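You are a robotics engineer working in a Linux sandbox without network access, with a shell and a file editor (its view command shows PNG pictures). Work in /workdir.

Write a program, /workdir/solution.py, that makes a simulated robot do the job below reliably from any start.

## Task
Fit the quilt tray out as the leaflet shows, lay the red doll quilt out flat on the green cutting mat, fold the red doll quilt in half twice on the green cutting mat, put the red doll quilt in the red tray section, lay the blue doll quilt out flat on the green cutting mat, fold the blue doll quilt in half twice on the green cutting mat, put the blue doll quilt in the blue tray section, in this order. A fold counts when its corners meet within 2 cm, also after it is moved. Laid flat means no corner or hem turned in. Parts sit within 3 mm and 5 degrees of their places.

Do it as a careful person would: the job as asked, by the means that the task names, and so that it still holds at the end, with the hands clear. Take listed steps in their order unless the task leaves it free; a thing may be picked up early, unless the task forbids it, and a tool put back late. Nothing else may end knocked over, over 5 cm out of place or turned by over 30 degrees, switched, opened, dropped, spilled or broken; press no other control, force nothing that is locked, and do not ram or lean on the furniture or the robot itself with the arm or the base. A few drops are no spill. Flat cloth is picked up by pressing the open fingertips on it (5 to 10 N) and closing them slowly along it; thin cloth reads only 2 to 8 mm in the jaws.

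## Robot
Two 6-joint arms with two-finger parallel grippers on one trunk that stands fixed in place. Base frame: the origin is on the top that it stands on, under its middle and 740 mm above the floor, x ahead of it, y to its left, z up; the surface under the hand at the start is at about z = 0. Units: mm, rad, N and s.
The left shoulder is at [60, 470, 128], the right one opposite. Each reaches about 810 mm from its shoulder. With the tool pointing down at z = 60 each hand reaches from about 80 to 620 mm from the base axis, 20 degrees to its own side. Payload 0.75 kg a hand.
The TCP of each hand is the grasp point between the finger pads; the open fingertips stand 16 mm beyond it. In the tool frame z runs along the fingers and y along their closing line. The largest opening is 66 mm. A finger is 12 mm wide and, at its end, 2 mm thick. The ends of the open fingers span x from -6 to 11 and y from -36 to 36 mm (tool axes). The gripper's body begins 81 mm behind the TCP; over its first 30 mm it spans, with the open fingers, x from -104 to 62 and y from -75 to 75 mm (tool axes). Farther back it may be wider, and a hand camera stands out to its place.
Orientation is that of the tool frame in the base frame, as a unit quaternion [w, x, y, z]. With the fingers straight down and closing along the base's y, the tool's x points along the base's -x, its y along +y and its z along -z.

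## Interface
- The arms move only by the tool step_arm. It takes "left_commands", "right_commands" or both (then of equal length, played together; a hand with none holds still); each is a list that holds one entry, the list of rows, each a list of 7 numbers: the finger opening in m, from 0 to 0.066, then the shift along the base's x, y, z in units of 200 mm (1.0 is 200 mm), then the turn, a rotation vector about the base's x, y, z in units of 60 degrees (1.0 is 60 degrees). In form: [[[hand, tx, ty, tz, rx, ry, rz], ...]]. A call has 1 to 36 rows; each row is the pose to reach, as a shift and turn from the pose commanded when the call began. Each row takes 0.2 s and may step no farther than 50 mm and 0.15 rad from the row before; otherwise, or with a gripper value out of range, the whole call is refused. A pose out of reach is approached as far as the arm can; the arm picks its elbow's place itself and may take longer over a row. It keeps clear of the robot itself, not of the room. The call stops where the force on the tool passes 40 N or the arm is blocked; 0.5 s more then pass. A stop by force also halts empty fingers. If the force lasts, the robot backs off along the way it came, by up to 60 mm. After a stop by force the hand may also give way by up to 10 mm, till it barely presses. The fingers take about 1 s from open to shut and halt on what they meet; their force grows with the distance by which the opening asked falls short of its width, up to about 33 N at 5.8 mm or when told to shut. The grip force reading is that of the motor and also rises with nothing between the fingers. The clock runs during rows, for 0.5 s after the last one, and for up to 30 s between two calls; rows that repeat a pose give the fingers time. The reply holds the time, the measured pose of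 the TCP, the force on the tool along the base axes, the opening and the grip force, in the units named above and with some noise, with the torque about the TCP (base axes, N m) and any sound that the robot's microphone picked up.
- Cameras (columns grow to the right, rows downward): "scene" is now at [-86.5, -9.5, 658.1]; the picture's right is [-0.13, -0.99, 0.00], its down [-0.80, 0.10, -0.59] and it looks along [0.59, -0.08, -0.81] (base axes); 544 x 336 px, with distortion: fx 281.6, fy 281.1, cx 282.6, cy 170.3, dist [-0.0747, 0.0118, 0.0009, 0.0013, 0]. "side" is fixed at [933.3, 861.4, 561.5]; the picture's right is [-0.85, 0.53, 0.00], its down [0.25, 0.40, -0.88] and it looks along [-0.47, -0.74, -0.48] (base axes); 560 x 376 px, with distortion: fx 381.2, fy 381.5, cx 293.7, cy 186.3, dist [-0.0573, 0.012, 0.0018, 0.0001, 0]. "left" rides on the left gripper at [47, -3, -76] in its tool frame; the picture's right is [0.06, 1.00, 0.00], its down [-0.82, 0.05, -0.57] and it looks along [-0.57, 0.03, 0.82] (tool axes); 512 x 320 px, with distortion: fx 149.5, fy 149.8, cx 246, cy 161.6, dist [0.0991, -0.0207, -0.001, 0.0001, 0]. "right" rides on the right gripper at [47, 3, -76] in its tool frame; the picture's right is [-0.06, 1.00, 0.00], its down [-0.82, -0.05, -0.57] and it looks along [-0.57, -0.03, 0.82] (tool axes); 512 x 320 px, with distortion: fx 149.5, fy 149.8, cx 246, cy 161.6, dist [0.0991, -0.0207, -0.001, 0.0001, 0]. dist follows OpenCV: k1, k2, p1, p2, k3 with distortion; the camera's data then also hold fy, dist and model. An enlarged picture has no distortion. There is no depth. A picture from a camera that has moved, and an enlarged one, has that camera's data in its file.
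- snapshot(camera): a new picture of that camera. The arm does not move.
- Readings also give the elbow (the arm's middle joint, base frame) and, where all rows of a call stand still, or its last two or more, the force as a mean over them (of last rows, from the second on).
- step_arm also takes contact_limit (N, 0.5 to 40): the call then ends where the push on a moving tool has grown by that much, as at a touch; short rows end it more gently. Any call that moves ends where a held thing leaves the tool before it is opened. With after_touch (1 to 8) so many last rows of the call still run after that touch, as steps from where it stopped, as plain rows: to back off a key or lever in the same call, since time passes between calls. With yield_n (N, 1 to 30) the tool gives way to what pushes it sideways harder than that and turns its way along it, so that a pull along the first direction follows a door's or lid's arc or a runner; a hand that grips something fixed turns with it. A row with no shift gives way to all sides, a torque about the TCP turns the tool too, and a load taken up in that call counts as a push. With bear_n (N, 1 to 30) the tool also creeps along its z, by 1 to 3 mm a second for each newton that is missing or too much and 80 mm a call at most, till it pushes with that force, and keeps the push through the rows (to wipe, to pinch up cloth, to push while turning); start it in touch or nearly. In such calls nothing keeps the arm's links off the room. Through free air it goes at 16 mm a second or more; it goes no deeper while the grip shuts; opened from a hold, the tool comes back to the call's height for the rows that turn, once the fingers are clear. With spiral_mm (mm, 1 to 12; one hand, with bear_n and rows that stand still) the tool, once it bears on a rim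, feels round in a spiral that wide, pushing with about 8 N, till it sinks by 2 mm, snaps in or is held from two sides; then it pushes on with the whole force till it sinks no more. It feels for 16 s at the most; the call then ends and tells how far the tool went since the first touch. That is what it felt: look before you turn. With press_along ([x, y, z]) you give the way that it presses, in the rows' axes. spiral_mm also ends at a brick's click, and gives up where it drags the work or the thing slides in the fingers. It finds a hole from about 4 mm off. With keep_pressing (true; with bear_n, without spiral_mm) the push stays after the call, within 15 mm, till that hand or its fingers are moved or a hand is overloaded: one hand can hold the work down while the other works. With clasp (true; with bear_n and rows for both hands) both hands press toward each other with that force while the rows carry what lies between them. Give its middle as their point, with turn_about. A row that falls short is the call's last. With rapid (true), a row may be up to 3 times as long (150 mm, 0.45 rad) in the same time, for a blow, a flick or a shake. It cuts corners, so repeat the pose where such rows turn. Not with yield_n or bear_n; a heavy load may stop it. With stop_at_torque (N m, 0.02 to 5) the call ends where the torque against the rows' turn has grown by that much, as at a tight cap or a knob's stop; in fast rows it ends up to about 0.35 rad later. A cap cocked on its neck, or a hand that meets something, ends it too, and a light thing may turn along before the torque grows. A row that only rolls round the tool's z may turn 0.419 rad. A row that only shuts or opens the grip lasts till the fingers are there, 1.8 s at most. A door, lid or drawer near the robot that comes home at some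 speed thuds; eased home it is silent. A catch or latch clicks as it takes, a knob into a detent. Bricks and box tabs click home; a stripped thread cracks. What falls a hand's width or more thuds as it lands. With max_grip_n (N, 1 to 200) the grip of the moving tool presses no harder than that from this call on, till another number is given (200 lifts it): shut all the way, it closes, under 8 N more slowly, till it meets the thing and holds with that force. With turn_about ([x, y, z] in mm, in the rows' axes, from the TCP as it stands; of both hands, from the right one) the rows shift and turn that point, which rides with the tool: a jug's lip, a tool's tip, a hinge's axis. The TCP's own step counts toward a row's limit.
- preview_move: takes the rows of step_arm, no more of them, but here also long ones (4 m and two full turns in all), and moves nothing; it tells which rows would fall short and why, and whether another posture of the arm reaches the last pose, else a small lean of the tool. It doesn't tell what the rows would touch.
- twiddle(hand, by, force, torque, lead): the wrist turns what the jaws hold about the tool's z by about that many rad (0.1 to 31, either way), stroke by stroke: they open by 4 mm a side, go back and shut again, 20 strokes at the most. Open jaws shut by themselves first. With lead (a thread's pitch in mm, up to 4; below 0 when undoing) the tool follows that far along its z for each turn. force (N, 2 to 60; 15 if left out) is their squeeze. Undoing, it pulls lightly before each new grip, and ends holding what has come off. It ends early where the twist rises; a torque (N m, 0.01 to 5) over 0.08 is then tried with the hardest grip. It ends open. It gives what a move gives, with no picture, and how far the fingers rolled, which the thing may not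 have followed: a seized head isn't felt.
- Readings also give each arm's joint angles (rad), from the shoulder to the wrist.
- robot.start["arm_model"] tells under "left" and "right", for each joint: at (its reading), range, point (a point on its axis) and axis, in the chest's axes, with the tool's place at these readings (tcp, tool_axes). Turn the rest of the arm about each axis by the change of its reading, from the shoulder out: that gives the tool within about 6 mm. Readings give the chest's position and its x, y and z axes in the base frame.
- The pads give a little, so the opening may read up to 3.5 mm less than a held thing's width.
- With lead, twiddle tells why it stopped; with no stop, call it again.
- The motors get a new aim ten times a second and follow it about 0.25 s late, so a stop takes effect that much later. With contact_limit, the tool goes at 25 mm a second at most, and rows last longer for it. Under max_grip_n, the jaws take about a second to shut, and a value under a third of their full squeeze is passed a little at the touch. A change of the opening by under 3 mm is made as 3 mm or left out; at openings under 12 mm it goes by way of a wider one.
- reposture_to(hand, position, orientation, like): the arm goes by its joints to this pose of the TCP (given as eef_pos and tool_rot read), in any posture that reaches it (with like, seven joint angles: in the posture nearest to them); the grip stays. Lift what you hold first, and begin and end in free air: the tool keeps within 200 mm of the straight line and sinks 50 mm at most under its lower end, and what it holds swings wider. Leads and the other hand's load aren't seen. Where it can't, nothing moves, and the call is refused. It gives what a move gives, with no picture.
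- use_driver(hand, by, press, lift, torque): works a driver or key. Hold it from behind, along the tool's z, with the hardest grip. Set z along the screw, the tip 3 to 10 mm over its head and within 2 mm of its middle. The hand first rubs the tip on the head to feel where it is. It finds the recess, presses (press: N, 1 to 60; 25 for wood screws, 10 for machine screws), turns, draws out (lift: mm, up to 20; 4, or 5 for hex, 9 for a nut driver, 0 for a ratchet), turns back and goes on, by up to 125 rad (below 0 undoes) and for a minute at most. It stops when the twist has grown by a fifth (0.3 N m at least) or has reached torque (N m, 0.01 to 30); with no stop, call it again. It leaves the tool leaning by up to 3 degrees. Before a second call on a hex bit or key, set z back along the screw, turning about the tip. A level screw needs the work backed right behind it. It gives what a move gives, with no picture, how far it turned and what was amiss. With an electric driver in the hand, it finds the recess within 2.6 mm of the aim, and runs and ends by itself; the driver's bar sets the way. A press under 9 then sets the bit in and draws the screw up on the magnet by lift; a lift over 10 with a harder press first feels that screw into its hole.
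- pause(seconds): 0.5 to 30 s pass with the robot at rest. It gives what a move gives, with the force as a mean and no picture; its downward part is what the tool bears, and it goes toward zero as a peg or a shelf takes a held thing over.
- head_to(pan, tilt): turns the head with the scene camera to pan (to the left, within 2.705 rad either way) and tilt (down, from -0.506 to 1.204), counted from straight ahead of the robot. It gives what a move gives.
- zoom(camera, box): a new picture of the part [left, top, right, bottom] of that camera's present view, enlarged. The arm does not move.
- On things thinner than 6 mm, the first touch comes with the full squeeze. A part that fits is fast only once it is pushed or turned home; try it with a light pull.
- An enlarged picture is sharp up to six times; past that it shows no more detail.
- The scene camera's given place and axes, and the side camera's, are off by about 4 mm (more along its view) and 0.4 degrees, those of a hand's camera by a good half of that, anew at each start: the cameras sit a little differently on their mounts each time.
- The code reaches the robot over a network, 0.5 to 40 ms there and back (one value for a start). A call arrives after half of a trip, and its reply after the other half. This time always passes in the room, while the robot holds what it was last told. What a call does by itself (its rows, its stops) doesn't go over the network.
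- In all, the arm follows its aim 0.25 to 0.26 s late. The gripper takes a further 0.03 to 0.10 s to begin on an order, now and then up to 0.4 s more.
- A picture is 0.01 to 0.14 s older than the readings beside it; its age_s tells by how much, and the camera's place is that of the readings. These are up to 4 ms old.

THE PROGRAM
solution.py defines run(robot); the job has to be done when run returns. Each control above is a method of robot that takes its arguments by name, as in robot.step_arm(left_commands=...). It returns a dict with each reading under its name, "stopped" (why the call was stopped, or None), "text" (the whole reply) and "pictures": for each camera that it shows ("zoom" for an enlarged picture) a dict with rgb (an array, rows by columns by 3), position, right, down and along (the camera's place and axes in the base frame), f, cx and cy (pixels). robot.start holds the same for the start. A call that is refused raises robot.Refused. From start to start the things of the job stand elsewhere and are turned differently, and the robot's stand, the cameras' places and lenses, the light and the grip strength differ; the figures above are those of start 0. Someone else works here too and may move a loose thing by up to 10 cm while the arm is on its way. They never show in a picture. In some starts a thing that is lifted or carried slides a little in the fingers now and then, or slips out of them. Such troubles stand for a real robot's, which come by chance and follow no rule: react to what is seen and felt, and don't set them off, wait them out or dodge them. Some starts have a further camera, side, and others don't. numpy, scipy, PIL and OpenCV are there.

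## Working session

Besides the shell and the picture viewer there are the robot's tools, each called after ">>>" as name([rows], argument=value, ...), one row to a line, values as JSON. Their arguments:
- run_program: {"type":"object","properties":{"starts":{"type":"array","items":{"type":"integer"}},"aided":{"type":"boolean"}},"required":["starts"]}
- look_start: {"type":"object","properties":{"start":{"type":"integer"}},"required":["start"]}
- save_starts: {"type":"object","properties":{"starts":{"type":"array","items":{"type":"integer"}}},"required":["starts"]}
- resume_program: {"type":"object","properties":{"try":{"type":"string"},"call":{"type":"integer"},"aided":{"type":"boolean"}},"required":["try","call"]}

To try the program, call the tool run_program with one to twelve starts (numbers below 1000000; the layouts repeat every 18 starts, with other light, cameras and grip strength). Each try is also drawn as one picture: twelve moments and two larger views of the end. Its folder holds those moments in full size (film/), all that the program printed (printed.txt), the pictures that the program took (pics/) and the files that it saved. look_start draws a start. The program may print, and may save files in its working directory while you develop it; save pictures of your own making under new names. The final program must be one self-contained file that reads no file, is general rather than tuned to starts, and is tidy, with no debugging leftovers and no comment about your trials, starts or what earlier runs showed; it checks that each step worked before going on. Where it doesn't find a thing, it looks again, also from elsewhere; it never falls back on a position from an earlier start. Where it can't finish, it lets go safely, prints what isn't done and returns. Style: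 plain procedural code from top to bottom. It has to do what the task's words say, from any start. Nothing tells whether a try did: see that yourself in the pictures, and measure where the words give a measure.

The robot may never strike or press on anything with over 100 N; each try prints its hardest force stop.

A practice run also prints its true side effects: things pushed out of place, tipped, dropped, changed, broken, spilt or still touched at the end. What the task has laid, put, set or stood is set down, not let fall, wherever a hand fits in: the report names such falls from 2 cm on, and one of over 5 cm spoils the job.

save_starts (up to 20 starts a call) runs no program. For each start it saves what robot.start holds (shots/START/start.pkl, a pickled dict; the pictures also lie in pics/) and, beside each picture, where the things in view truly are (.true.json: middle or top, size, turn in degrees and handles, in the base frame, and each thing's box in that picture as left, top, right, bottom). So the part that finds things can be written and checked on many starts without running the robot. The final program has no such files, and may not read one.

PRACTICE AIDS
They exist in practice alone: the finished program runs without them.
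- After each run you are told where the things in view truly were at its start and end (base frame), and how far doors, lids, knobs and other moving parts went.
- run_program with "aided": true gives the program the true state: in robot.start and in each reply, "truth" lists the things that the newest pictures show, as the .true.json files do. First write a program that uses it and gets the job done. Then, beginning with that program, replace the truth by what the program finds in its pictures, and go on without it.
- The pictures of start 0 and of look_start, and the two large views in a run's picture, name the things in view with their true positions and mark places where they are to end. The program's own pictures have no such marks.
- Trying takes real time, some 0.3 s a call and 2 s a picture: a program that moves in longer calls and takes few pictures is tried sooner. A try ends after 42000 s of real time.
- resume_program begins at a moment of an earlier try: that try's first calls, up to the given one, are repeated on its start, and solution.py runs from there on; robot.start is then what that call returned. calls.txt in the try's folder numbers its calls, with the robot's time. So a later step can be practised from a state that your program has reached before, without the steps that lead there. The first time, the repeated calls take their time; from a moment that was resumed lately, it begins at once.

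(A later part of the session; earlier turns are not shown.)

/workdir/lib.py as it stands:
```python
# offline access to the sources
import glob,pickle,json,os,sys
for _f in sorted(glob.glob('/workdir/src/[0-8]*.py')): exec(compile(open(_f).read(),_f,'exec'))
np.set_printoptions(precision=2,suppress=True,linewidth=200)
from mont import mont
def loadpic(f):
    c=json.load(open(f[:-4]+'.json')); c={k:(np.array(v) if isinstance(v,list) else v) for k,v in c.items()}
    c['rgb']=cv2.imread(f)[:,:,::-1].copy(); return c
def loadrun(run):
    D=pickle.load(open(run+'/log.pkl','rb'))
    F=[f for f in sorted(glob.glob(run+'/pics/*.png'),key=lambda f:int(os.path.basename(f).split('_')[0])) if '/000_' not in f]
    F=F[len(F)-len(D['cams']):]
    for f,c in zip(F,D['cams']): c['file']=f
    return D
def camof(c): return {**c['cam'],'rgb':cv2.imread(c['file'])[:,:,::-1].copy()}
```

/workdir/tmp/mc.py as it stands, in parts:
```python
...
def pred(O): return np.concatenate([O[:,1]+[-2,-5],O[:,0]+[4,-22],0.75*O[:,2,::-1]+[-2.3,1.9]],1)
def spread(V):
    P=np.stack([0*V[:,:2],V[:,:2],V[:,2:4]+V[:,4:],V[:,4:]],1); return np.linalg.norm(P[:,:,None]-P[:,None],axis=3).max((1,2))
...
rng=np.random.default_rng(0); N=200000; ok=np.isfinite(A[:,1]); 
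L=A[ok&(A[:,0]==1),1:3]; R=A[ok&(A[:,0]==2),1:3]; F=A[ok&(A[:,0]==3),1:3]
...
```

```bash
cd /workdir && cat src/00_head.py src/10_arm.py && wc -l src/*.py && cat exp/k1.py && ls runs | tail -20
```

```text
"""Fits out the quilt tray, then flattens, folds and stows the two doll quilts.

Lengths are in mm and angles in rad. A hand's pose is the six numbers
(x, y, z of the fingertips, yaw, lean toward x, lean toward y). At yaw 0 the
fingers close along y and the hand's camera looks ahead, along x.
"""
import re

import cv2
import numpy as np
from scipy import ndimage
from scipy.spatial.transform import Rotation

HANDS = ("left", "right")
SIDE = {"left": 1.0, "right": -1.0}
SHOULDER = {hand: np.array([60.0, 470.0 * SIDE[hand], 128.0]) for hand in HANDS}
PARK = {hand: np.array([250.0, 490.0 * SIDE[hand], 200.0, 0, 0, 0]) for hand in HANDS}
UPPER_ARM, FOREARM, WRIST_TO_TIP, TCP_TO_TIP = 306.0, 300.0, 216.0, 16.0
WRIST_REACH, FULL_REACH, STRAIGHT_ELBOW = 572.0, 586.0, 0.2
JOINT_PLAY = np.array([1.8, 12.0, 6.0, 3.0, 2.5, 2.0]) / 1000
RUN_UP = np.array([18.0, 45.0, 40.0, 28.0, 28.0, 28.0]) / 1000
FINGERS_DOWN = np.diag([-1.0, 1.0, -1.0])
UP, DOWN = np.array([0.0, 0.0, 1.0]), [0, 0, -1]
WIDE_OPEN, THINNEST, FINGER_MIDDLE = 66.0, 0.8, 4.0

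MAT_HALF, MAT_GRID = 190.0, 60.0
FLOOR, HOLDER_TOP, NOTCH, GROOVE = 6.0, 8.0, 44.0, 12.0
# Tones against the mat's, and their spread.
COLOURS = {"cedar": ((0.5, 0.78, -0.12), (0.13, 0.3, 0.3)), "lavender": ((0.83, 0, -0.08), (0.2, 0.2, 0.4)),
           "pale": ((0.2, 0.3, 0.25), (0.18, 0.3, 0.25)), "red": ((1.0, 0.95, -0.52), (0.2, 0.25, 0.5)),
           "blue": ((0.53, -0.39, -0.3), (0.15, 0.2, 0.5))}

state = {}


class Unfinished(Exception):
    """A step could not be completed."""


# ---------------------------------------------------------------- geometry

def unit(vector):
    return vector / max(np.linalg.norm(vector), 1e-9)


def heading(angle):
    return np.array([np.cos(angle), np.sin(angle)])


def bearing(vector):
    return np.arctan2(vector[1], vector[0])


def wrap(angle, period=2 * np.pi):
    return (angle + period / 2) % period - period / 2


def spin(rotation_vector):
    return Rotation.from_rotvec(rotation_vector).as_matrix()


def spin_between(before, after):
    return Rotation.from_matrix(after @ before.T).as_rotvec()


def turned(points, angle):
    """Plane points turned about the origin."""
    return np.asarray(points) @ spin(angle * UP)[:2, :2].T


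def at_height(points, z):
    points = np.asarray(points, float)[..., :2]
    return np.concatenate([points, np.broadcast_to(z, points.shape[:-1])[..., None]], -1)


def raised(pose, by):
    return pose + np.array([0, 0, by, 0, 0, 0])


# ---------------------------------------------------------------- arms

def call(name, **arguments):
    reply = getattr(state["robot"], name)(**arguments)
    state["readings"].update(reply)
    if not reply["stopped"] and "out of reach" in reply["text"]:
        return {**reply, "stopped": "out of reach"}
    return reply


def tool_axes(pose):
    return spin([pose[5], -pose[4], 0]) @ spin(pose[3] * UP) @ FINGERS_DOWN


def outward(hand, point):
    """The bearing of a point as seen from the hand's shoulder."""
    return bearing(point[:2] - SHOULDER[hand][:2])


def pose_of(hand, tip, axes):
    lean = unit(axes[:2, 2]) * np.arccos(np.clip(-axes[2, 2], -1, 1))
    upright = spin([-lean[1], lean[0], 0]) @ axes @ FINGERS_DOWN
    middle = outward(hand, tip)
    return np.r_[tip, middle + wrap(bearing(upright[:, 0]) - middle), lean]


def wrist_distance(hand, pose):
    return np.linalg.norm(pose[:3] - WRIST_TO_TIP * tool_axes(pose)[:, 2] - SHOULDER[hand])


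def reaching(hand, point, yaw, least_lean=0.0, level=False, reach=WRIST_REACH):
    """The pose at a point that leans outward no more than the reach needs.

    With level, it leans only so that both fingertips stay equally high.
    """
    away = heading(outward(hand, point))
    if level:
        away = heading(yaw) * np.sign(heading(yaw) @ away)
    for lean in np.arange(least_lean, 1.45, 0.02):
        pose = np.r_[point, yaw, away * lean]
        if wrist_distance(hand, pose) < reach:
            break
    return pose


def jacobian(hand, tip, axes):
    """How the fingertips shift and turn with each of the six joints."""
    shoulder = SHOULDER[hand]
    wrist = tip - WRIST_TO_TIP * axes[:, 2]
    line = unit(wrist - shoulder)
    length = np.clip(np.linalg.norm(wrist - shoulder), 100, 600)
    across = unit(np.cross(UP, line))
    part = (length ** 2 + UPPER_ARM ** 2 - FOREARM ** 2) / (2 * length)
    elbow = shoulder + line * part + np.cross(line, across) * np.sqrt(UPPER_ARM ** 2 - part ** 2)
    fore = unit(wrist - elbow)
    joints = np.array([UP, across, across, fore, unit(np.cross(fore, axes[:, 2])), axes[:, 2]])
    pivots = np.array([shoulder, shoulder, elbow, wrist, wrist, tip])
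    return np.vstack([np.cross(joints, tip - pivots).T, joints.T])


def error_terms(hand, tip, axes):
    """The pose error per unit of each joint, tool and base offset."""
    none, eye = np.zeros((3, 3)), np.eye(3)
    lever = np.cross(eye, tip - SHOULDER[hand]).T
    return np.hstack([0.03 * jacobian(hand, tip, axes),
                      np.block([[3 * axes, none], [none, 0.005 * axes]]),
                      np.block([[6 * eye, 0.012 * lever], [none, 0.012 * eye]])])


def pose_error(hand, tip, axes):
    return error_terms(hand, tip, axes) @ state["offsets"][hand] + np.r_[axes @ state["fingers"][hand], 0, 0, 0]


def read_tool(hand):
    """The fingertips' place and the tool's axes as the motors read them."""
    w, x, y, z = state["readings"][hand + "_tool_rot"]
    axes = Rotation.from_quat([x, y, z, w]).as_matrix()
    return np.array(state["readings"][hand + "_eef_pos"]) + TCP_TO_TIP * axes[:, 2], axes


def true_tool(hand):
    tip, axes = read_tool(hand)
    error = pose_error(hand, tip, axes)
    return tip + error[:3], spin(error[3:]) @ axes


def where(hand):
    return pose_of(hand, *true_tool(hand))


def as_read(hand, pose):
    """What the motors will read when the hand truly is at a pose."""
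    tip, axes = pose[:3], tool_axes(pose)
    for _ in range(2):
        error = pose_error(hand, tip, axes)
        tip, axes = pose[:3] - error[:3], spin(-error[3:]) @ tool_axes(pose)
    return tip, axes


def gap(hand):
    return state["readings"][hand + "_finger_gap"]


def joint_turns(joints, shift):
    weight = np.array([1, 1, 1, 200, 200, 200.0])
    return np.linalg.lstsq(joints * weight[:, None], shift * weight, rcond=1e-2)[0]


def rows_along(hand, poses, run_up=None):
    """The step_arm rows through poses, the first of which is the present one.

    A joint that changes direction is sent farther by its play. With run_up
    (a distance per pose), all joints come to the last pose the way they sink.
    """
    slack, sent, before = state["slack"][hand], [], None
    for index, pose in enumerate(poses):
        tip, axes = as_read(hand, pose)
        joints, back = jacobian(hand, tip, axes), 0.0
        if before and run_up:
            slack = np.where(joint_turns(joints, np.r_[-UP, 0, 0, 0]) < -3e-4, -1.0, 1.0)
            back = run_up[index] * RUN_UP
        elif before:
            turns = joint_turns(joints, np.r_[tip - before[0], spin_between(before[1], axes)])
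            slack = np.clip(slack + np.clip(turns / 4e-4, -1, 1), -1, 1)
        before = tip, axes
        extra = joints @ ((JOINT_PLAY - back) * slack)
        axes = spin(extra[3:]) @ axes
        sent.append((tip + extra[:3] - TCP_TO_TIP * axes[:, 2], axes))
    state["slack"][hand] = slack
    return [np.r_[state["opening"][hand] / 1000, (tcp - sent[0][0]) / 200,
                  spin_between(sent[0][1], axes) / (np.pi / 3)].tolist() for tcp, axes in sent[1:]]


def within_reach(hand, pose):
    """A pose, leaned farther outward if the arm is too short for it."""
    for _ in range(80):
        if wrist_distance(hand, pose_of(hand, *as_read(hand, pose))) < FULL_REACH or np.hypot(*pose[4:]) > 1.55:
            break
        pose = pose + np.r_[0, 0, 0, 0, 0.02 * heading(outward(hand, pose))]
    return pose


def bend_elbow(hand):
    """Brings an elbow that has swung through its straight position back, which rows alone can't do."""
    joints, (x, y, z) = state["readings"][hand + "_joint angles"], state["readings"][hand + "_eef_pos"]
    if joints[3] < STRAIGHT_ELBOW:
        call("reposture_to", hand=hand, position=[x - 80, y, max(z, 100)],
             orientation=state["readings"][hand + "_tool_rot"], like=[*joints[:3], 0.8, *joints[4:]])


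def move(ways, step=34.0, rest=0, **options):
    """Moves hands together, each through its pose or poses; tells why it was stopped, if it was."""
    for hand in ways:
        bend_elbow(hand)
    ways = {hand: np.vstack([where(hand), [within_reach(hand, pose) for pose in np.atleast_2d(way)]])
            for hand, way in ways.items()}
    legs = np.array([np.diff(way, axis=0) for way in ways.values()])
    length = np.linalg.norm(legs[..., :3], axis=2) / step
    turn = (abs(legs[..., 3]) + np.linalg.norm(legs[..., 4:], axis=2)) / 0.11
    marks = np.r_[0, np.cumsum(np.maximum(length, turn).max(0) + 1e-6)]
    times = np.linspace(0, marks[-1], max(2, int(np.ceil(marks[-1]))) + 1)
    times = np.r_[times, [marks[-1]] * rest]
    poses = {hand: np.array([np.interp(times, marks, column) for column in way.T]).T
             for hand, way in ways.items()}
    for first in range(0, len(times) - 1, 36):
        commands = {hand + "_commands": [rows_along(hand, poses[hand][first:first + 37])] for hand in ways}
        stopped = call("step_arm", **commands, **options)["stopped"]
        if stopped and "left the tool" in stopped and any(gap(hand) > THINNEST for hand in ways):
            row = first + int(re.search(r"\d+", stopped).group())
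            ahead = {hand: way[min(np.searchsorted(marks, times[row]), len(way) - 1):] for hand, way in ways.items()}
            return move(ahead, step=step, rest=rest, **options)
        if stopped:
            return stopped
    return None


def miss(hand, goal):
    """How far a hand is from a pose; height and turns count for less."""
    return np.linalg.norm((where(hand) - goal) * [1, 1, 0.3, 40, 40, 40])


def settle(goals, within=0.6, tries=3):
    """Brings hands in free air exactly to poses: they back off upward and creep in."""
    run_up = [0, 0.2, 0.6, 1, 1, 0.7, 0.45, 0.28, 0.16, 0.08, 0.03, 0]
    far = {hand: goal for hand, goal in goals.items() if miss(hand, goal) > 8}
    if far:
        move(far)
    for _ in range(tries):
        commands = {}
        for hand, goal in goals.items():
            poses = [*np.linspace(where(hand), goal, 4), *[goal] * 8]
            commands[hand + "_commands"] = [rows_along(hand, poses, run_up)]
        call("step_arm", **commands)
        goals = {hand: goal for hand, goal in goals.items() if miss(hand, goal) > within}
        if not goals:
            return


def hold_still(hands, rows=1, **options):
    commands = {hand + "_commands": [[[state["opening"][hand] / 1000] + [0.0] * 6] * rows] for hand in hands}
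    return call("step_arm", **commands, **options)["stopped"]


def grip(hands, opening, **options):
    for hand in hands:
        state["opening"][hand] = opening
    return hold_still(hands, **options)


def park(hands=HANDS):
    """Takes hands up and out to the sides, clear of the work and of the scene camera's view."""
    ways = {}
    for hand in hands:
        now = where(hand)
        if np.linalg.norm(now[:3] - PARK[hand][:3]) > 40:
            ways[hand] = [reaching(hand, at_height(now, max(now[2], 130)), now[3], np.hypot(*now[4:])), PARK[hand]]
    if ways:
        move(ways)

   78 src/00_head.py
  220 src/10_arm.py
  274 src/20_camera.py
  219 src/30_shapes.py
  317 src/40_fit.py
  185 src/50_see_cloth.py
  384 src/60_flatten.py
  178 src/70_fold.py
   98 src/80_stow.py
   36 src/90_main.py
 1989 total
run=guarded(whole)
059_start50
060_start50
061_start1
061_start14
061_start22
061_start27
061_start4
061_start8
062_start65
062_start66
062_start67
062_start68
062_start69
062_start70
062_start71
062_start72
062_start73
062_start74
062_start75
062_start76
```

```bash
cd /workdir && cat src/50_see_cloth.py src/80_stow.py && cat exp/devc.py
```

```text
# ---------------------------------------------------------------- seeing the quilts

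CELL, PRINT_CELL = 1.5, 0.5
SHORT_SIDE, LONG_SIDE, LAYER = 275.0, 298.0, 7.0
CORNER_PATCH, MIDDLE_PATCH = (-2, 62), (-45, 45)


def table_limits():
    return state["mat"][:2] + [-290, -340], state["mat"][:2] + [420, 580]


def table_cells():
    low, high = table_limits()
    return np.stack(np.meshgrid(np.arange(low[0], high[0], CELL), np.arange(low[1], high[1], CELL), indexing="ij"), -1)


def filled(points):
    """The table's cells inside the hull of plane points."""
    mask = np.zeros(table_cells().shape[:2], np.uint8)
    corners = np.round((points - table_limits()[0]) / CELL).astype(np.int32)[:, ::-1]
    return cv2.fillConvexPoly(mask, cv2.convexHull(np.ascontiguousarray(corners)), 1) > 0


def dyes(tone):
    """Where tones are those of red fabric, of blue fabric and of the cream print on both."""
    magenta, warm, bright = np.moveaxis(tone, -1, 0)
    return {"red": (magenta > 0.65) & (warm > 0.55),
            "blue": (magenta > 0.3) & (warm < -0.05) & (bright > -1.3),
            "cream": (magenta > 0.15) & (warm - 0.6 * bright < 0.3) & (bright > -0.5)}


def fabrics(camera):
    """The table's tones, where they may be fabric of any kind, and where surely red or blue fabric."""
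    smooth = cv2.GaussianBlur(from_above(camera, *table_limits(), 0.0, CELL).astype(np.float32), (0, 0), 0.8)
    tone = tones(smooth) - camera["mat colour"]
    dyed = dyes(tone)
    covered = (tone[..., 0] > 0.27) & (tone[..., 2] > -0.9) & (abs(on_mat(table_cells())).max(-1) < MAT_HALF - 5)
    return tone, dyed.pop("cream") | dyed["red"] | dyed["blue"] | covered, dyed


def quilt_mask(camera, colour):
    """The table's cells behind a quilt; whatever looks as it did in the backdrop is left out."""
    tone, fabric, dyed = fabrics(camera)
    if "fixtures" in state:
        fabric &= ~(state["fixtures"] & (abs(tone - state["backdrop"]).max(-1) < 0.2))
    tray = extent(TRAY, state["tray"], 4)
    fabric &= ~filled(on_plane(camera["position"], tray - camera["position"]))
    fabric = ndimage.binary_opening(ndimage.binary_closing(fabric, iterations=2), iterations=3) & fabric
    dyed = {name: ndimage.binary_opening(mask & fabric, iterations=2) for name, mask in dyed.items()}
    away = {name: ndimage.distance_transform_edt(~mask) * CELL if mask.any() else np.inf for name, mask in dyed.items()}
    own = fabric & (away[colour] <= np.minimum(np.minimum(away["red"], away["blue"]), 70))
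    labels, count = ndimage.label(ndimage.binary_fill_holes(ndimage.binary_closing(own, iterations=3)))
    votes = np.bincount(labels[dyed[colour]], minlength=count + 1)
    votes[0] = votes[labels[-8]] = 0
    return (labels == np.argmax(votes)) & (votes.max() * CELL ** 2 > 1500)


def table_view():
    return zoom("scene", at_height(np.array(np.meshgrid(*np.transpose(table_limits()))).T.reshape(-1, 2), 0.0))


def note_backdrop():
    """Records what on the table looks like fabric, but is no quilt."""
    camera = table_view()
    state["backdrop"], fabric, _ = fabrics(camera)
    quilts = ndimage.binary_dilation(quilt_mask(camera, "red") | quilt_mask(camera, "blue"), iterations=3)
    state["fixtures"] = ndimage.binary_dilation(fabric & ~quilts, iterations=3) & ~quilts


def outline_of(camera, mask, thickness):
    """The outline of a slab that hides those cells: anticlockwise, in steps of 2 mm."""
    shrink = 1 - thickness / camera["position"][2]
    foot = (camera["position"][:2] - table_limits()[0]) / CELL * (1 - shrink)
    top = cv2.warpAffine(mask.astype(np.float32), np.c_[np.eye(2) * shrink, foot[::-1]], mask.shape[::-1]) > 0.5
    slab = mask & top if (mask & top).sum() > 500 else mask
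    contours, _ = cv2.findContours(slab.astype(np.uint8), cv2.RETR_EXTERNAL, cv2.CHAIN_APPROX_NONE)
    points = max(contours, key=len)[:, 0, ::-1] * CELL + table_limits()[0]
    points = ndimage.gaussian_filter1d(points, 1.0, axis=0, mode="wrap")
    points = points if cv2.contourArea(points.astype(np.float32), oriented=True) > 0 else points[::-1]
    way = np.r_[0, np.cumsum(np.linalg.norm(np.diff(points, axis=0), axis=1))]
    return np.stack([np.interp(np.arange(0, way[-1], 2.0), way, column) for column in points.T], 1)


def quilt_outline(colour, thickness=LAYER):
    """Looks for a quilt on the mat, then all over the table; gives its outline, or None."""
    park()
    view = square_around(state["mat"] + [-10, 25, 0], MAT_HALF + 45)
    camera = zoom("scene", view)
    mask = quilt_mask(camera, colour)
    if not mask.any() or (ndimage.binary_dilation(mask, iterations=3) & ~filled(view[:, :2])).any():
        camera = table_view()
        mask = quilt_mask(camera, colour)
    state["last look"] = camera, colour, mask
    return outline_of(camera, mask, thickness) if mask.any() else None


def quilt_has_moved():
    """Whether the quilt that was last looked at shows somewhere else now; the hands may hide some of it."""
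    before, colour, mask = state["last look"]
    camera = zoom("scene", square_around(table_cells()[mask].mean(0), 230))
    known = ndimage.binary_dilation(mask | fabrics(before)[2][colour] | state["fixtures"], iterations=5)
    new = ndimage.binary_opening(quilt_mask(camera, colour) & fabrics(camera)[2][colour] & ~known, iterations=2)
    return new.sum() * CELL ** 2 > 400


def line_through(points):
    """A point on the straight line that fits points, and its direction, which is theirs."""
    fit = cv2.fitLine(points.astype(np.float32), cv2.DIST_HUBER, 1.0, 0.01, 0.01)[:, 0].astype(float)
    return fit[2:], fit[:2] * np.sign(fit[:2] @ (points[-1] - points[0]))


def crossing(first, second):
    return first[0] + first[1] * np.linalg.lstsq(np.c_[first[1], -second[1]], second[0] - first[0], rcond=None)[0][0]


def four_corners(outline):
    """The corners of the four-sided figure that fits an outline, anticlockwise from the near right one."""
    middle, _, angle = cv2.minAreaRect(outline.astype(np.float32))
    own = turned(outline - middle, -wrap(np.radians(angle), np.pi / 2))
    ends = [np.argmax(own @ way) for way in ((-1, -1), (1, -1), (1, 1), (-1, 1))]
    sides = [np.roll(outline, -start, 0)[:max((end - start) % len(outline), 12)] for start, end in loop(ends)]
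    lines = [line_through(side[len(side) // 12:-(len(side) // 12)]) for side in sides]
    return np.array([crossing(lines[index - 1], lines[index]) for index in range(4)])


def side_lengths(corners):
    return np.linalg.norm(np.roll(corners, -1, 0) - corners, axis=1)


def roughness(outline, corners):
    """How far an outline and a figure's sides part at the most."""
    sides = np.vstack([np.linspace(start, end, 150) for start, end in loop(list(corners))])
    apart = np.linalg.norm(outline[:, None] - sides, axis=2)
    return max(apart.min(0).max(), apart.min(1).max())


def axes_of(corners):
    """The ways from a quilt's near edge to its far one, and from its right edge to its left one."""
    near_right, far_right, far_left, near_left = corners
    away = unit(far_right + far_left - near_right - near_left)
    return np.array([away, turned(away, np.pi / 2)])


def print_at(camera, place, axes, z, reach):
    """The fine print and stitching on a level square, which reaches from and to so far along two axes from a place.

    Lines along those axes are toned down, since they look alike all the way.
    """
    steps = np.arange(*reach, PRINT_CELL)
    places = place + np.stack(np.meshgrid(steps, steps, indexing="ij"), -1) @ axes
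    light = np.log(sample(camera["rgb"][..., 1].astype(np.float32), project(camera, at_height(places, z))) + 20)
    fine = cv2.GaussianBlur(light, (0, 0), 0.7 / PRINT_CELL) - cv2.GaussianBlur(light, (0, 0), 3.0 / PRINT_CELL)
    fine = np.tanh(fine / 0.08)
    for axis in (0, 1):
        fine -= 0.7 * ndimage.gaussian_filter1d(fine, 11.0 / PRINT_CELL, axis=axis)
    return fine


def find_print(camera, known, guess, axes, z, reach):
    """Where the place of a known print lies now, near a guess; None if that print isn't on top there."""
    best, margin = (0.28, None), 28
    for turn in np.linspace(-0.2, 0.2, 17):
        around = print_at(camera, guess, turned(axes, turn), z, np.add(reach, (-margin, margin)))
        match = cv2.matchTemplate(around, known, cv2.TM_CCOEFF_NORMED)
        if match.max() > best[0]:
            shift = np.array(np.unravel_index(match.argmax(), match.shape)) * PRINT_CELL - margin
            best = (match.max(), guess + shift @ turned(axes, turn))
    return best[1]


def corner_view(corner, hems):
    park()
    return zoom("scene", square_around(corner + np.mean(CORNER_PATCH) * hems.sum(0), 68, 2 * LAYER))


def corner_print(corner, hems):
    """The print beside a flat quilt's corner, from which the hems run those ways."""
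    return print_at(corner_view(corner, hems), corner, hems, LAYER, CORNER_PATCH)


def corner_offset(known, lower, hems, z):
    """How far a corner with a known print lies from the one under it, along its hems; endless if it isn't seen."""
    upper = find_print(corner_view(lower, hems), known, lower, hems, z, CORNER_PATCH)
    return np.full(2, np.inf) if upper is None else hems @ (upper - lower)

# ---------------------------------------------------------------- putting a quilt away

SECTION = {"red": -103.0, "blue": 103.0}
SHOVEL_LEAN, SHOVEL_DEPTH = 1.03, 40.0
# The way in over the tray's left wall: distance from the tray's middle line, height and lean.
WAY_IN = ((137, 240, 0.5), (124, 178, 0.5), (92, 150, 0.55), (58, 118, 0.6), (27, 82, 0.6), (0, 50, 0.58),
          (-24, 30, 0.55), (-38, 22, 0.52))


def hold_down(corners):
    away = axes_of(corners)[0]
    state["opening"]["left"] = 40.0
    return press_on({"left": np.r_[corners[[0, 3]].mean(0) + 86 * away, 24, bearing(away) - np.pi, -0.35 * away]}, 4.0)


def shovelling(tip, inward, opening, lean):
    """The pose whose lower fingertip is at a point, with the hand leaning along its closing line."""
    return np.r_[tip + opening / 2 * np.r_[inward * np.cos(lean), np.sin(lean)], bearing(inward) - np.pi / 2, inward * lean]


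def shovel(edge, inward):
    """Slides the right hand's lower finger under an edge that is held down, and shuts the fingers on it."""
    state["opening"]["right"] = WIDE_OPEN
    start = shovelling(at_height(edge - 14 * inward, -4), inward, WIDE_OPEN, SHOVEL_LEAN)
    press_on({"right": start}, 1.5, check=False)
    tip = at_height(edge + SHOVEL_DEPTH * inward, where("right")[2] - start[2] - 4)
    goal = shovelling(tip, inward, WIDE_OPEN, SHOVEL_LEAN)
    for _ in range(3):
        short = (goal - where("right"))[:2] @ inward
        if short > 3:
            move({"right": where("right") + np.r_[short * inward, 0, 0, 0, 0]}, step=4, rest=1)
    lag, openings = where("right") - goal, np.r_[np.linspace(WIDE_OPEN, 0, 12), 0]
    shut_along({"right": [lag + shovelling(tip + (WIDE_OPEN - opening) / 11 * UP, inward, opening,
                                           np.interp(opening, (0, WIDE_OPEN), (0.85, SHOVEL_LEAN)))
                          for opening in openings]}, openings)


def clamp_open_end(corners):
    """Takes the open end of the folded quilt that the left hand holds down; tells whether that got its four layers."""
    shovel(corners[[0, 3]].mean(0), axes_of(corners)[0])
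    clamped = 9.0 < gap("right") < 13.5
    if not clamped:
        let_go(["right"], 46.0)
    move({"left": raised(where("left"), 60)}, step=15)
    park(["left"])
    return clamped


def draw_into_section(colour, corners):
    """Lifts the clamped quilt and draws it into its section with its layers taut; tells whether it was set down there."""
    (away, leftward), now = axes_of(corners), where("right")
    along = SECTION[colour] + 7 - (now[:2] - corners.mean(0)) @ leftward
    move({"right": [np.r_[now[:2] + ahead * away, z, now[3], lean * away]
                    for ahead, z, lean in ((5, 40, 0.8), (20, 100, 0.6), (30, 160, 0.5), (10, 240, 0.5))]}, step=20)
    for _ in range(4):
        if not holding(["right"]):
            grip(["right"], WIDE_OPEN)
            return False
        find_tray()
        tray = state["tray"]
        way = [np.r_[placed(tray, [along, across, z]), yaw_of(tray), lean * tray[:2, 1]] for across, z, lean in WAY_IN]
        if miss("right", way[0]) < 12:
            break
        move({"right": way[0]}, step=20, rest=3)
    move({"right": way[1:]}, step=14, rest=1)
    arrived = gap("right") > 7.5 and miss("right", way[-1]) < 20
    let_go(["right"], 46.0)
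    return arrived


def lies_in_section(colour, known):
    """Whether a quilt's top layer, with its known print, lies flat in its section, and nothing on the walls."""
    park()
    find_tray()
    tray = state["tray"]
    cells = np.stack(np.mgrid[31:204:4.0, -102:103:4.0], -1)
    walls = (cells[..., 0] == 199) | (abs(cells[..., 1]) == 102)
    on_walls = np.any(list(tray_dyes(cells * [np.sign(SECTION[colour]), 1], 50.0).values()), 0) & walls
    middle = placed(tray, [SECTION[colour], -5, FLOOR + 4 * LAYER])
    camera = zoom("scene", square_around(middle, 110, middle[2]))
    found = find_print(camera, known, middle[:2], np.array([tray[:2, 1], -tray[:2, 0]]), middle[2], MIDDLE_PATCH)
    return found is not None and on_walls.sum() < 4


def put_away(colour):
    """Puts a twice folded quilt in its section and tells whether it lies well; if not, it is left on the table."""
    corners = come_down_on(colour, 4, hold_down)
    if corners is None or not clamp_open_end(corners):
        return False
    known = print_at(state["last look"][0], corners.mean(0), axes_of(corners), 4 * LAYER, MIDDLE_PATCH)
    if draw_into_section(colour, corners) and lies_in_section(colour, known):
        return True
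    for _ in range(3):
        if not fetch_from_tray(colour):
            break
    return False


# ---- cloth dev hooks
NAMES={'red':'red doll quilt','blue':'blue doll quilt'}
CAP=2600
def true_quilt(colour):
    q=truth(NAMES[colour]); m=truth('green cutting mat')
    if m: state['true mat']=np.array(m[0]['top'][:2],float)
    if not q or 'true mat' not in state: return None,None
    q=q[0]; C=np.array(q['own_corners'],float); C[:,:2]=turned(C[:,:2]-state['true mat'],state['mat'][2])+state['mat'][:2]
    return C,q
def tell(colour,tag):
    C,q=true_quilt(colour)
    if C is None: return
    if q['lies_open']<0.42 and np.ptp(C[:,:2],axis=0).max()<70:
        o=np.argsort(C[:,2]); d=C[o,:2]-C[o[0],:2]
        log('TRUE',colour,tag,'pack at',C[o[0],:2].round(),'order',o,'d',d[1:].round().astype(int).tolist(),'z',C[o,2],'top',q['top_z'],'SPREAD %.0f'%max(np.linalg.norm(a-b) for a in d for b in d))
    else: log('TRUE',colour,tag,C.round().astype(int).tolist(),'open',q['lies_open'],'top',q['top_z'])
def note(kind,**kw):
    c=state.get('colour'); state.setdefault('events',[]).append(dict(kind=kind,k=len(CAMS)-1,t=state['readings']['t'],colour=c,C=true_quilt(c)[0] if c else None,tools={h:true_tool(h) for h in HANDS},gap={h:gap(h) for h in HANDS},**kw))
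def noted(name,before=False):
    fn=globals()[name]
    def g(*a,**kw):
        log('>>',name)
        if before: note(name+'>',args=a)
        r=fn(*a,**kw); state['phase']=name; note(name,args=[x for x in a if not callable(x) and not (isinstance(x,dict) and 'rgb' in x) and np.size(x)<50],r=r if np.size(r)<50 else None); log('<<',name,np.round(r,1).tolist() if isinstance(r,np.ndarray) and r.size<10 else r if np.size(r)<10 else ''); return r
    globals()[name]=g
_qo=quilt_outline
def quilt_outline(colour,*a,**kw):
    state['colour']=colour; state['tag']=colour+' '+state.get('phase',''); o=_qo(colour,*a,**kw); tell(colour,state.get('phase',''))
    CAMS[-1]['outline']=o; CAMS[-1]['C']=true_quilt(colour)[0]
    if o is not None: F=four_corners(o); log('SEEN',F.round().astype(int).tolist(),side_lengths(F).round(),'rough %.0f'%roughness(o,F))
    return o
_sq=seek_quilt
def seek_quilt(colour):
    if state['readings']['t']>CAP: raise Unfinished('dev cap')
    return _sq(colour)
_pinch=close_on
def close_on(grasps,*a,**kw):
    for c in CAMS[::-1]:
        if 'outline' in c: c['grasps']=[g[0] for g in grasps.values()]; break
    r=_pinch(grasps,*a,**kw); log('PINCH',{h:(fmt(g[0]),gap(h)) for h,g in grasps.items()}); return r
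def stage(tag,hands=HANDS,pics=False):
    mid=np.mean([where(h) for h in hands],0); state['tag']=tag
    if 'truth' in state['readings']: zoom('scene',square_around(mid,190)); tell(state['colour'],tag)
    note(tag)
    if pics: side(square_around(mid,130,20))
def doing(name,short):
    fn=globals()[name]
    def g(*a,**kw):
        state['doing']=short; r=fn(*a,**kw); state['doing']=None; return r
    globals()[name]=g
doing('fold_by_hem','f1'); doing('fold_by_end','f2'); doing('clamp_open_end','cl'); doing('draw_into_section','pa')
_sa=shut_along
def shut_along(ways,o):
    if state.get('doing') and o[0]>60: stage(state['doing']+'in',list(ways))
    _sa(ways,o)
    if state.get('doing'): stage(state['doing']+'shut',list(ways),state['doing']=='cl')
_lg=let_go
def let_go(hands,*a):
    if state.get('doing') in('f2','pa'): stage(state['doing']+'end',list(hands),True)
    _lg(hands,*a)
_rl=let_fall_toward
def let_fall_toward(a):
    stage('f1end',pics=True); _rl(a)
_mt=cv2.matchTemplate; QS=[]
def _match(*a):
    r=_mt(*a); QS.append(float(r.max())); return r
cv2.matchTemplate=_match
_fp=find_print
def find_print(*a):
    QS.clear(); r=_fp(*a); log('MATCH %.2f'%max(QS)); note('match',q=max(QS),r=r); return r
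for _n in ('lay_by_hem','lay_by_corner','lay_flat','corner_print','lower_corners','fold_by_hem','corner_offset','folded_corners','slide','fold_by_end','fold_twice','clamp_open_end','lies_in_section','quilt_at_tray','put_away','quilt_has_moved'): noted(_n)
_pa=put_away
def put_away(colour):
    r=_pa(colour); tell(colour,'stowed'); dump(); return r
_run=run
def whole():
    global begin
    b,begin=begin,lambda r:None
    try: _run(state['robot'])
    finally: begin=b
```

```bash
cd /workdir && cat tmp/mc.py; echo ------; cat tmp/an_final.py; echo ------; cat tmp/an_att.py; echo -----; head -c 1500 tmp/truth.py; echo; cat exp/dev.py | head -80
```

```text
import pickle,numpy as np
np.set_printoptions(precision=1,suppress=True,linewidth=200)
out,A=pickle.load(open('/workdir/tmp/new.pkl','rb'))
O=np.array([o[1] for o in out]); d=np.array([o[2] for o in out]); sp=np.array([o[3] for o in out])
def pred(O): return np.concatenate([O[:,1]+[-2,-5],O[:,0]+[4,-22],0.75*O[:,2,::-1]+[-2.3,1.9]],1)
def spread(V):
    P=np.stack([0*V[:,:2],V[:,:2],V[:,2:4]+V[:,4:],V[:,4:]],1); return np.linalg.norm(P[:,:,None]-P[:,None],axis=3).max((1,2))
Y=np.c_[d[:,0],d[:,1]-d[:,2],d[:,2]]; res=Y-pred(O); print(res.mean(0),res.std(0)); print(np.corrcoef(res.T).round(1))
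print(sorted(zip(spread(pred(O)).round(1).tolist(),sp.round(1).tolist())))
rng=np.random.default_rng(0); N=200000; ok=np.isfinite(A[:,1]); 
L=A[ok&(A[:,0]==1),1:3]; R=A[ok&(A[:,0]==2),1:3]; F=A[ok&(A[:,0]==3),1:3]
for name,dl,dr,df in (('now',(0,0),(0,0),(0,0)),('shift',(-3.5,1),(1.5,-1),(0,0)),('shift2',(-3.5,1),(1.5,-1),(-1.5,1.5))):
    M=np.stack([L[rng.integers(len(L),size=N)]+dl,R[rng.integers(len(R),size=N)]+dr,F[rng.integers(len(F),size=N)]+df],1)+rng.normal(0,0.7,(N,3,2))
    p=pred(M); s=spread(p); t=spread(p+rng.multivariate_normal(np.zeros(6),np.cov(res.T),N))
    print(name,*['| thr %.0f acc %.2f fail %.3f mean %.1f'%(th,np.mean(s<th),np.mean(t[s<th]>20),t[s<th].mean()) for th in (13,14,15,16,18,99)])
------
import sys; sys.path.insert(0,'/workdir'); sys.path.insert(0,'/workdir/tmp')
from lib import *
from truth import T
rows=[]
for run,(tray,*qs) in T.items():
    ev=pickle.load(open('/workdir/runs/'+run+'/log.pkl','rb'))['state']['events']
    for colour,C in zip(('red','blue'),qs):
        C=np.array(C,float); i1=np.argmin(C[:,2]); i4=np.argmax(C[:,2]); rest=[i for i in range(4) if i not in(i1,i4)]
        i2=[i for i in rest if (i-i1)%2==1][0]; i3=[i for i in rest if i!=i2][0]
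        d=turned(C[[i2,i3,i4],:2]-C[i1,:2],-np.radians(tray[2]+90))*[1,1]
        E=[e for e in ev if e['colour']==colour]
        offs=[e['r'] for e in E if e['kind']=='corner_offset'][-3:]
        n=sum(e['kind']=='fold_twice' for e in E)
        P=np.vstack([[0,0],d]); sp=max(np.linalg.norm(a-b) for a in P for b in P)
        rows.append((run,colour,np.array(offs),d,sp))
        print(run[4:],colour[0],n,'L',offs[0].round(),'R',offs[1].round(),'F2',offs[2].round(),'| L2',d[0].round(),'L3-L4',(d[1]-d[2]).round(),'L4',d[2].round(),'SP %.1f'%sp)
pickle.dump(rows,open('/workdir/tmp/rows.pkl','wb'))
------
import sys; sys.path.insert(0,'/workdir')
from lib import *
for run in sys.argv[1:]:
    ev=pickle.load(open(run+'/log.pkl','rb'))['state']['events']
    s=''
    for e in ev:
        k,r=e['kind'],e.get('r')
        if k=='lay_by_hem': s+='h'
        elif k=='lay_by_corner': s+='c'
        elif k=='slide': s+='s'
        elif k=='quilt_has_moved' and r: s+='M'
        elif k=='lay_flat': s+=' '
        elif k=='lower_corners' and r is None: s+='(nolow)'
        elif k=='fold_by_hem': s+='F1' if r is not None else 'F1x'
        elif k=='fold_by_end': s+='F2' if r is not None else 'F2x'
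        elif k=='folded_corners' and r is None: s+='(notneat)'
        elif k=='corner_offset': s+='[%.0f,%.0f]'%tuple(r)
        elif k=='clamp_open_end': s+='C' if r else 'Cx'
        elif k=='lies_in_section': s+='IN' if r else 'OUT'
        elif k=='fold_twice' and not r: s+=' | '
        elif k=='put_away': s+=' ||\n      ' if r else ' | '
    print(run[-2:],'  ',s.rstrip())
-----
# end truth: (tray x,y,yaw), red corners, blue corners
T={}
T['062_start65']=((374,-413,-86),[[215,-509,25],[208,-507,17],[215,-499,9],[212,-496,32]],[[410,-498,12],[421,-498,22],[415,-486,32],[410,-487,9]])
T['062_start66']=((369,-367,-88),[[207,-457,18],[202,-457,13],[202,-444,9],[202,-444,30]],[[406,-438,9],[406,-442,30],[410,-451,24],[409,-453,15]])
T['062_start67']=((376,-368,-89),[[201,-454,16],[202,-446,23],[208,-436,30],[204,-447,9]],[[417,-444,9],[407,-439,28],[415,-452,25],[410,-451,14]])
T['062_start68']=((375,-378,-92),[[205,-460,14],[199,-457,21],[205,-458,28],[209,-456,9]],[[422,-463,23],[409,-458,20],[413,-451,10],[406,-450,27]])
T['062_start69']=((378,-424,-89),[[214,-505,9],[211,-499,29],[215,-513,24],[210,-511,16]],[[423,-501,14],[420,-502,19],[414,-488,31],[417,-496,9]])
T['062_start70']=((378,-426,-90),[[218,-507,21],[216,-506,14],[212,-496,9],[206,-497,29]],[[422,-504,30],[418,-498,12],[419,-514,16],[420,-510,25]])
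T['062_start71']=((383,-419,-89),[[212,-490,9],[218,-493,30],[230,-503,21],[217,-500,13]],[[423,-490,30],[426,-492,9],[421,-501,17],[427,-503,23]])
T['062_start72']=((378,-373,-86),[[216,-455,27],[216,-452,9],[219,-463,11],[220,-462,23]],[[421,-446,9],[416,-443,31],[420,-457,25],[417,-458,14]])
T['062_start73']=((373,-374,-89),[[217,-463,22],[207,-460,15],[213,-452,9],[211,-452,30]],[[414,-459,20],[412,-459,14],[413,-447,9],[413,-448,26]])
T['062_start74']=((381,-425,-90),[[218,-507,23],[210,-503,15],[217,-498,9],[215,-493,32]],[[420,-511,19],[

# ---- dev hooks
import time, pickle
np.set_printoptions(precision=1,suppress=True,linewidth=200)
LOG=[]; CAMS=[]
def log(*a):
    with open('log.txt','a') as f: print('[%d %.0fs]'%(len(LOG),state['readings']['t']),*a,file=f)
def fmt(p): return '(%.1f %.1f %.1f | %.1f %.1f %.1f)'%(*p[:3],*np.degrees(p[3:]))
_call=call
def call(name,**kw):
    t=time.time(); r=_call(name,**kw)
    LOG.append(dict(name=name,kw=kw,wall=time.time()-t,r={k:v for k,v in r.items() if k!='pictures'}))
    return r
_move=move
def move(ways,**kw):
    r=_move(ways,**kw)
    for h,w in ways.items():
        g=np.atleast_2d(w)[-1]; log('  move',h,fmt(g),'err',fmt(where(h)-g),'F',state['readings'][h+'_wrist_force'],'gap',gap(h),(r or '')[:90])
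    return r
_hold=hold_still
def hold_still(hands,rows=1,**kw):
    r=_hold(hands,rows,**kw)
    for h in hands: log('  hold',h,kw,fmt(where(h)),'F',state['readings'][h+'_wrist_force'],'gap',gap(h),state['readings'][h+'_gripper_force'],(r or '')[:90])
    return r
def _keep(name,c):
    CAMS.append(dict(n=len(LOG),name=name,cam={k:v for k,v in c.items() if k!='rgb'},tools={h:true_tool(h) for h in HANDS},gap={h:gap(h) for h in HANDS},mat=state.get('mat'),truth=state['readings'].get('truth'),tag=state.get('tag')))
    log('  pic',len(CAMS)-1,name)
    return c
_snap,_zoom=snapshot,zoom
def snapshot(name): return _keep(name,_snap(name))
def zoom(name,points): return _keep(name,_zoom(name,points))
_corr=corrected
def corrected(name,camera): return camera if name=='side' else _corr(name,camera)
def side(points):
    if 'side' in state['robot'].start['pictures']:
        state['mounts']['side']=(state['robot'].start['pictures']['side'],None,None)
        v=state['mounts']['side'][0]; px=project(v,points); lo=np.clip(px.min(0),0,[500,330]); hi=np.clip(px.max(0),lo+40,[560,376])
        return _keep('side',call('zoom',camera='side',box=[int(x) for x in (*lo,*hi)])['pictures']['zoom'])
def truth(name): return [t for t in state['readings'].get('truth',[]) if t['name']==name]
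def dump():
    pickle.dump(dict(log=LOG,cams=CAMS,state={k:v for k,v in state.items() if k not in('robot','readings','mounts')}),open('log.pkl','wb'))
def variant(n): return int(round(state['robot'].start['pictures']['scene']['f']*10))%n
def guarded(fn):
    def run(robot):
        import traceback
        w=time.time(); begin(robot)
        try: fn()
        except Exception: log(traceback.format_exc()); print(traceback.format_exc()[-300:])
        dump(); print('wall %.0f sim %.0f'%(time.time()-w,state['readings']['t']))
    return run
def ffmt(f): return 'None' if f is None else '[%.1f %.1f %.1f | yaw %.1f tilt %.1f %.1f]'%(*f[:3,3],np.degrees(yaw_of(f)),*np.degrees(f[2,:2]))
_settle=settle
def settle(goals,**kw):
    n=len(LOG); _settle(goals,**kw)
    for h,g in goals.items(): log('  settle',h,len(LOG)-n,'calls',fmt(g),'err',fmt(where(h)-g))
_fit=fit_edges
def fit_edges(cams,shape,frame,*a,**kw):
    f,q=_fit(cams,shape,frame,*a,**kw)
    if q>0.3: log('    fit r%.0f'%shape['radius'],'q %.2f'%q,ffmt(f),'moved',fmt(twist_between(frame,f)))
    return f,q
def traced(name):
    fn=globals()[name]
    def g(*a,**kw):
        log(name,'...',*[x['name'] if isinstance(x,dict) and 'name' in x else x for x in a if isinstance(x,(str,float,int)) or (isinstance(x,dict) and 'name' in x)])
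        r=fn(*a,**kw)
        log(name,'->',*[(ffmt(x) if getattr(x,'shape',0)==(4,4) else str(x)[:200] if not isinstance(x,(dict,list)) else type(x).__name__) for x in (r if isinstance(r,tuple) else (r,))]); return r
    globals()[name]=g
for _n in ('find_part','take','line_up','push_home','part_at_seat','fit_part','part_in_hand','seat_error'): traced(_n)
def start_number():
    p=state['robot'].start['pictures']
    return {(281.6, 149.5): 0, (288.4, 149.5): 1, (272.3, 149.5): 2, (240.3, 149.5): 3, (292.6, 149.5): 4, (297.2, 149.5): 5, (305.5, 149.5): 6, (259.3, 149.5): 7, (284.0, 149.5): 8, (282.7, 149.5): 9, (308.4, 149.5): 10, (276.9, 149.5): 11, (253.9, 149.5): 12, (288.3, 149.5): 13, (265.3, 149.5): 14, (262.9, 149.5): 15, (299.9, 149.5): 16, (242.8, 149.5): 17}.get((round(p['scene']['f'],2),round(p['left']['f'],2)),-1)
```

```bash
cd /workdir && cat >> tmp/mc.py <<'E'
print('aimed')
for name,dl,dr,df,k in (('shift',(-3.5,1),(1.5,-1),(0,0),0),('aim',(-3.5,1),(1.5,-1),(0,0),1)):
    M=np.stack([L[rng.integers(len(L),size=N)]+dl,R[rng.integers(len(R),size=N)]+dr,F[rng.integers(len(F),size=N)]+df],1)+rng.normal(0,0.7,(N,3,2))
    p=pred(M); p0=p.copy(); p0[:,4:]=0; s0=spread(p0)
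    if k: p[:,4:]+=(p[:,:2]-p[:,2:4])/2-p[:,4:].mean(0); s0=np.maximum(np.linalg.norm(p[:,:2],axis=1),np.linalg.norm(p[:,2:4],axis=1))
    s=np.maximum(spread(p),s0); t=spread(p+rng.multivariate_normal(np.zeros(6),np.cov(res.T),N))
    print(name,*['| thr %.0f acc1 %.2f acc %.2f fail %.3f mean %.1f'%(th,np.mean(s0<th),np.mean(s<th),np.mean(t[s<th]>20),t[s<th].mean()) for th in (11,12,13,14,15,16)],sep='\n  ')
print(L.mean(0),L.std(0),R.mean(0),R.std(0),F.mean(0),F.std(0),len(L),len(R),len(F))
E
python3 tmp/mc.py
```

```text
[ 0.1  0.  -0.2 -0.1 -0.  -0. ] [3.5 3.2 2.7 3.1 2.9 3. ]
[[ 1.  -0.5 -0.4  0.3  0.  -0.3]
 [-0.5  1.   0.4 -0.5 -0.1  0.5]
 [-0.4  0.4  1.  -0.5 -0.2  0.5]
 [ 0.3 -0.5 -0.5  1.   0.1 -0.6]
 [ 0.  -0.1 -0.2  0.1  1.  -0.2]
 [-0.3  0.5  0.5 -0.6 -0.2  1. ]]
[(9.7, 10.0), (11.1, 11.4), (11.1, 14.6), (11.3, 13.3), (11.6, 16.6), (12.1, 12.0), (12.3, 15.3), (12.9, 15.3), (13.4, 16.0), (14.0, 15.8), (14.1, 13.0), (14.2, 12.5), (14.2, 16.3), (14.4, 14.3), (14.4, 15.0), (14.4, 15.6), (15.1, 14.3), (15.2, 15.6), (15.9, 20.2), (16.3, 13.6), (16.4, 13.9), (18.6, 20.6), (24.1, 22.2), (24.3, 19.3)]
now | thr 13 acc 0.33 fail 0.026 mean 13.7 | thr 14 acc 0.43 fail 0.036 mean 14.1 | thr 15 acc 0.54 fail 0.051 mean 14.6 | thr 16 acc 0.64 fail 0.070 mean 15.0 | thr 18 acc 0.75 fail 0.103 mean 15.5 | thr 99 acc 1.00 fail 0.251 mean 17.2
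shift | thr 13 acc 0.39 fail 0.025 mean 13.8 | thr 14 acc 0.51 fail 0.034 mean 14.2 | thr 15 acc 0.63 fail 0.047 mean 14.6 | thr 16 acc 0.73 fail 0.064 mean 14.9 | thr 18 acc 0.85 fail 0.097 mean 15.4 | thr 99 acc 1.00 fail 0.179 mean 16.4
shift2 | thr 13 acc 0.41 fail 0.022 mean 13.7 | thr 14 acc 0.53 fail 0.032 mean 14.1 | thr 15 acc 0.65 fail 0.047 mean 14.6 | thr 16 acc 0.74 fail 0.063 mean 14.9 | thr 18 acc 0.84 fail 0.091 mean 15.3 | thr 99 acc 1.00 fail 0.179 mean 16.3
aimed
shift
  | thr 11 acc1 0.27 acc 0.14 fail 0.012 mean 12.7
  | thr 12 acc1 0.42 acc 0.26 fail 0.017 mean 13.2
  | thr 13 acc1 0.55 acc 0.39 fail 0.023 mean 13.7
  | thr 14 acc1 0.68 acc 0.51 fail 0.032 mean 14.1
  | thr 15 acc1 0.80 acc 0.63 fail 0.046 mean 14.5
  | thr 16 acc1 0.86 acc 0.73 fail 0.064 mean 14.9
aim
  | thr 11 acc1 0.27 acc 0.18 fail 0.008 mean 12.6
  | thr 12 acc1 0.42 acc 0.31 fail 0.011 mean 13.1
  | thr 13 acc1 0.56 acc 0.44 fail 0.017 mean 13.6
  | thr 14 acc1 0.69 acc 0.58 fail 0.026 mean 14.0
  | thr 15 acc1 0.81 acc 0.70 fail 0.039 mean 14.5
  | thr 16 acc1 0.87 acc 0.79 fail 0.052 mean 14.7
[ 1.9 10.6] [5.3 3. ] [ 0.2 -3.9] [3.2 2.2] [-0.5  1.6] [4.  3.8] 37 32 25
```

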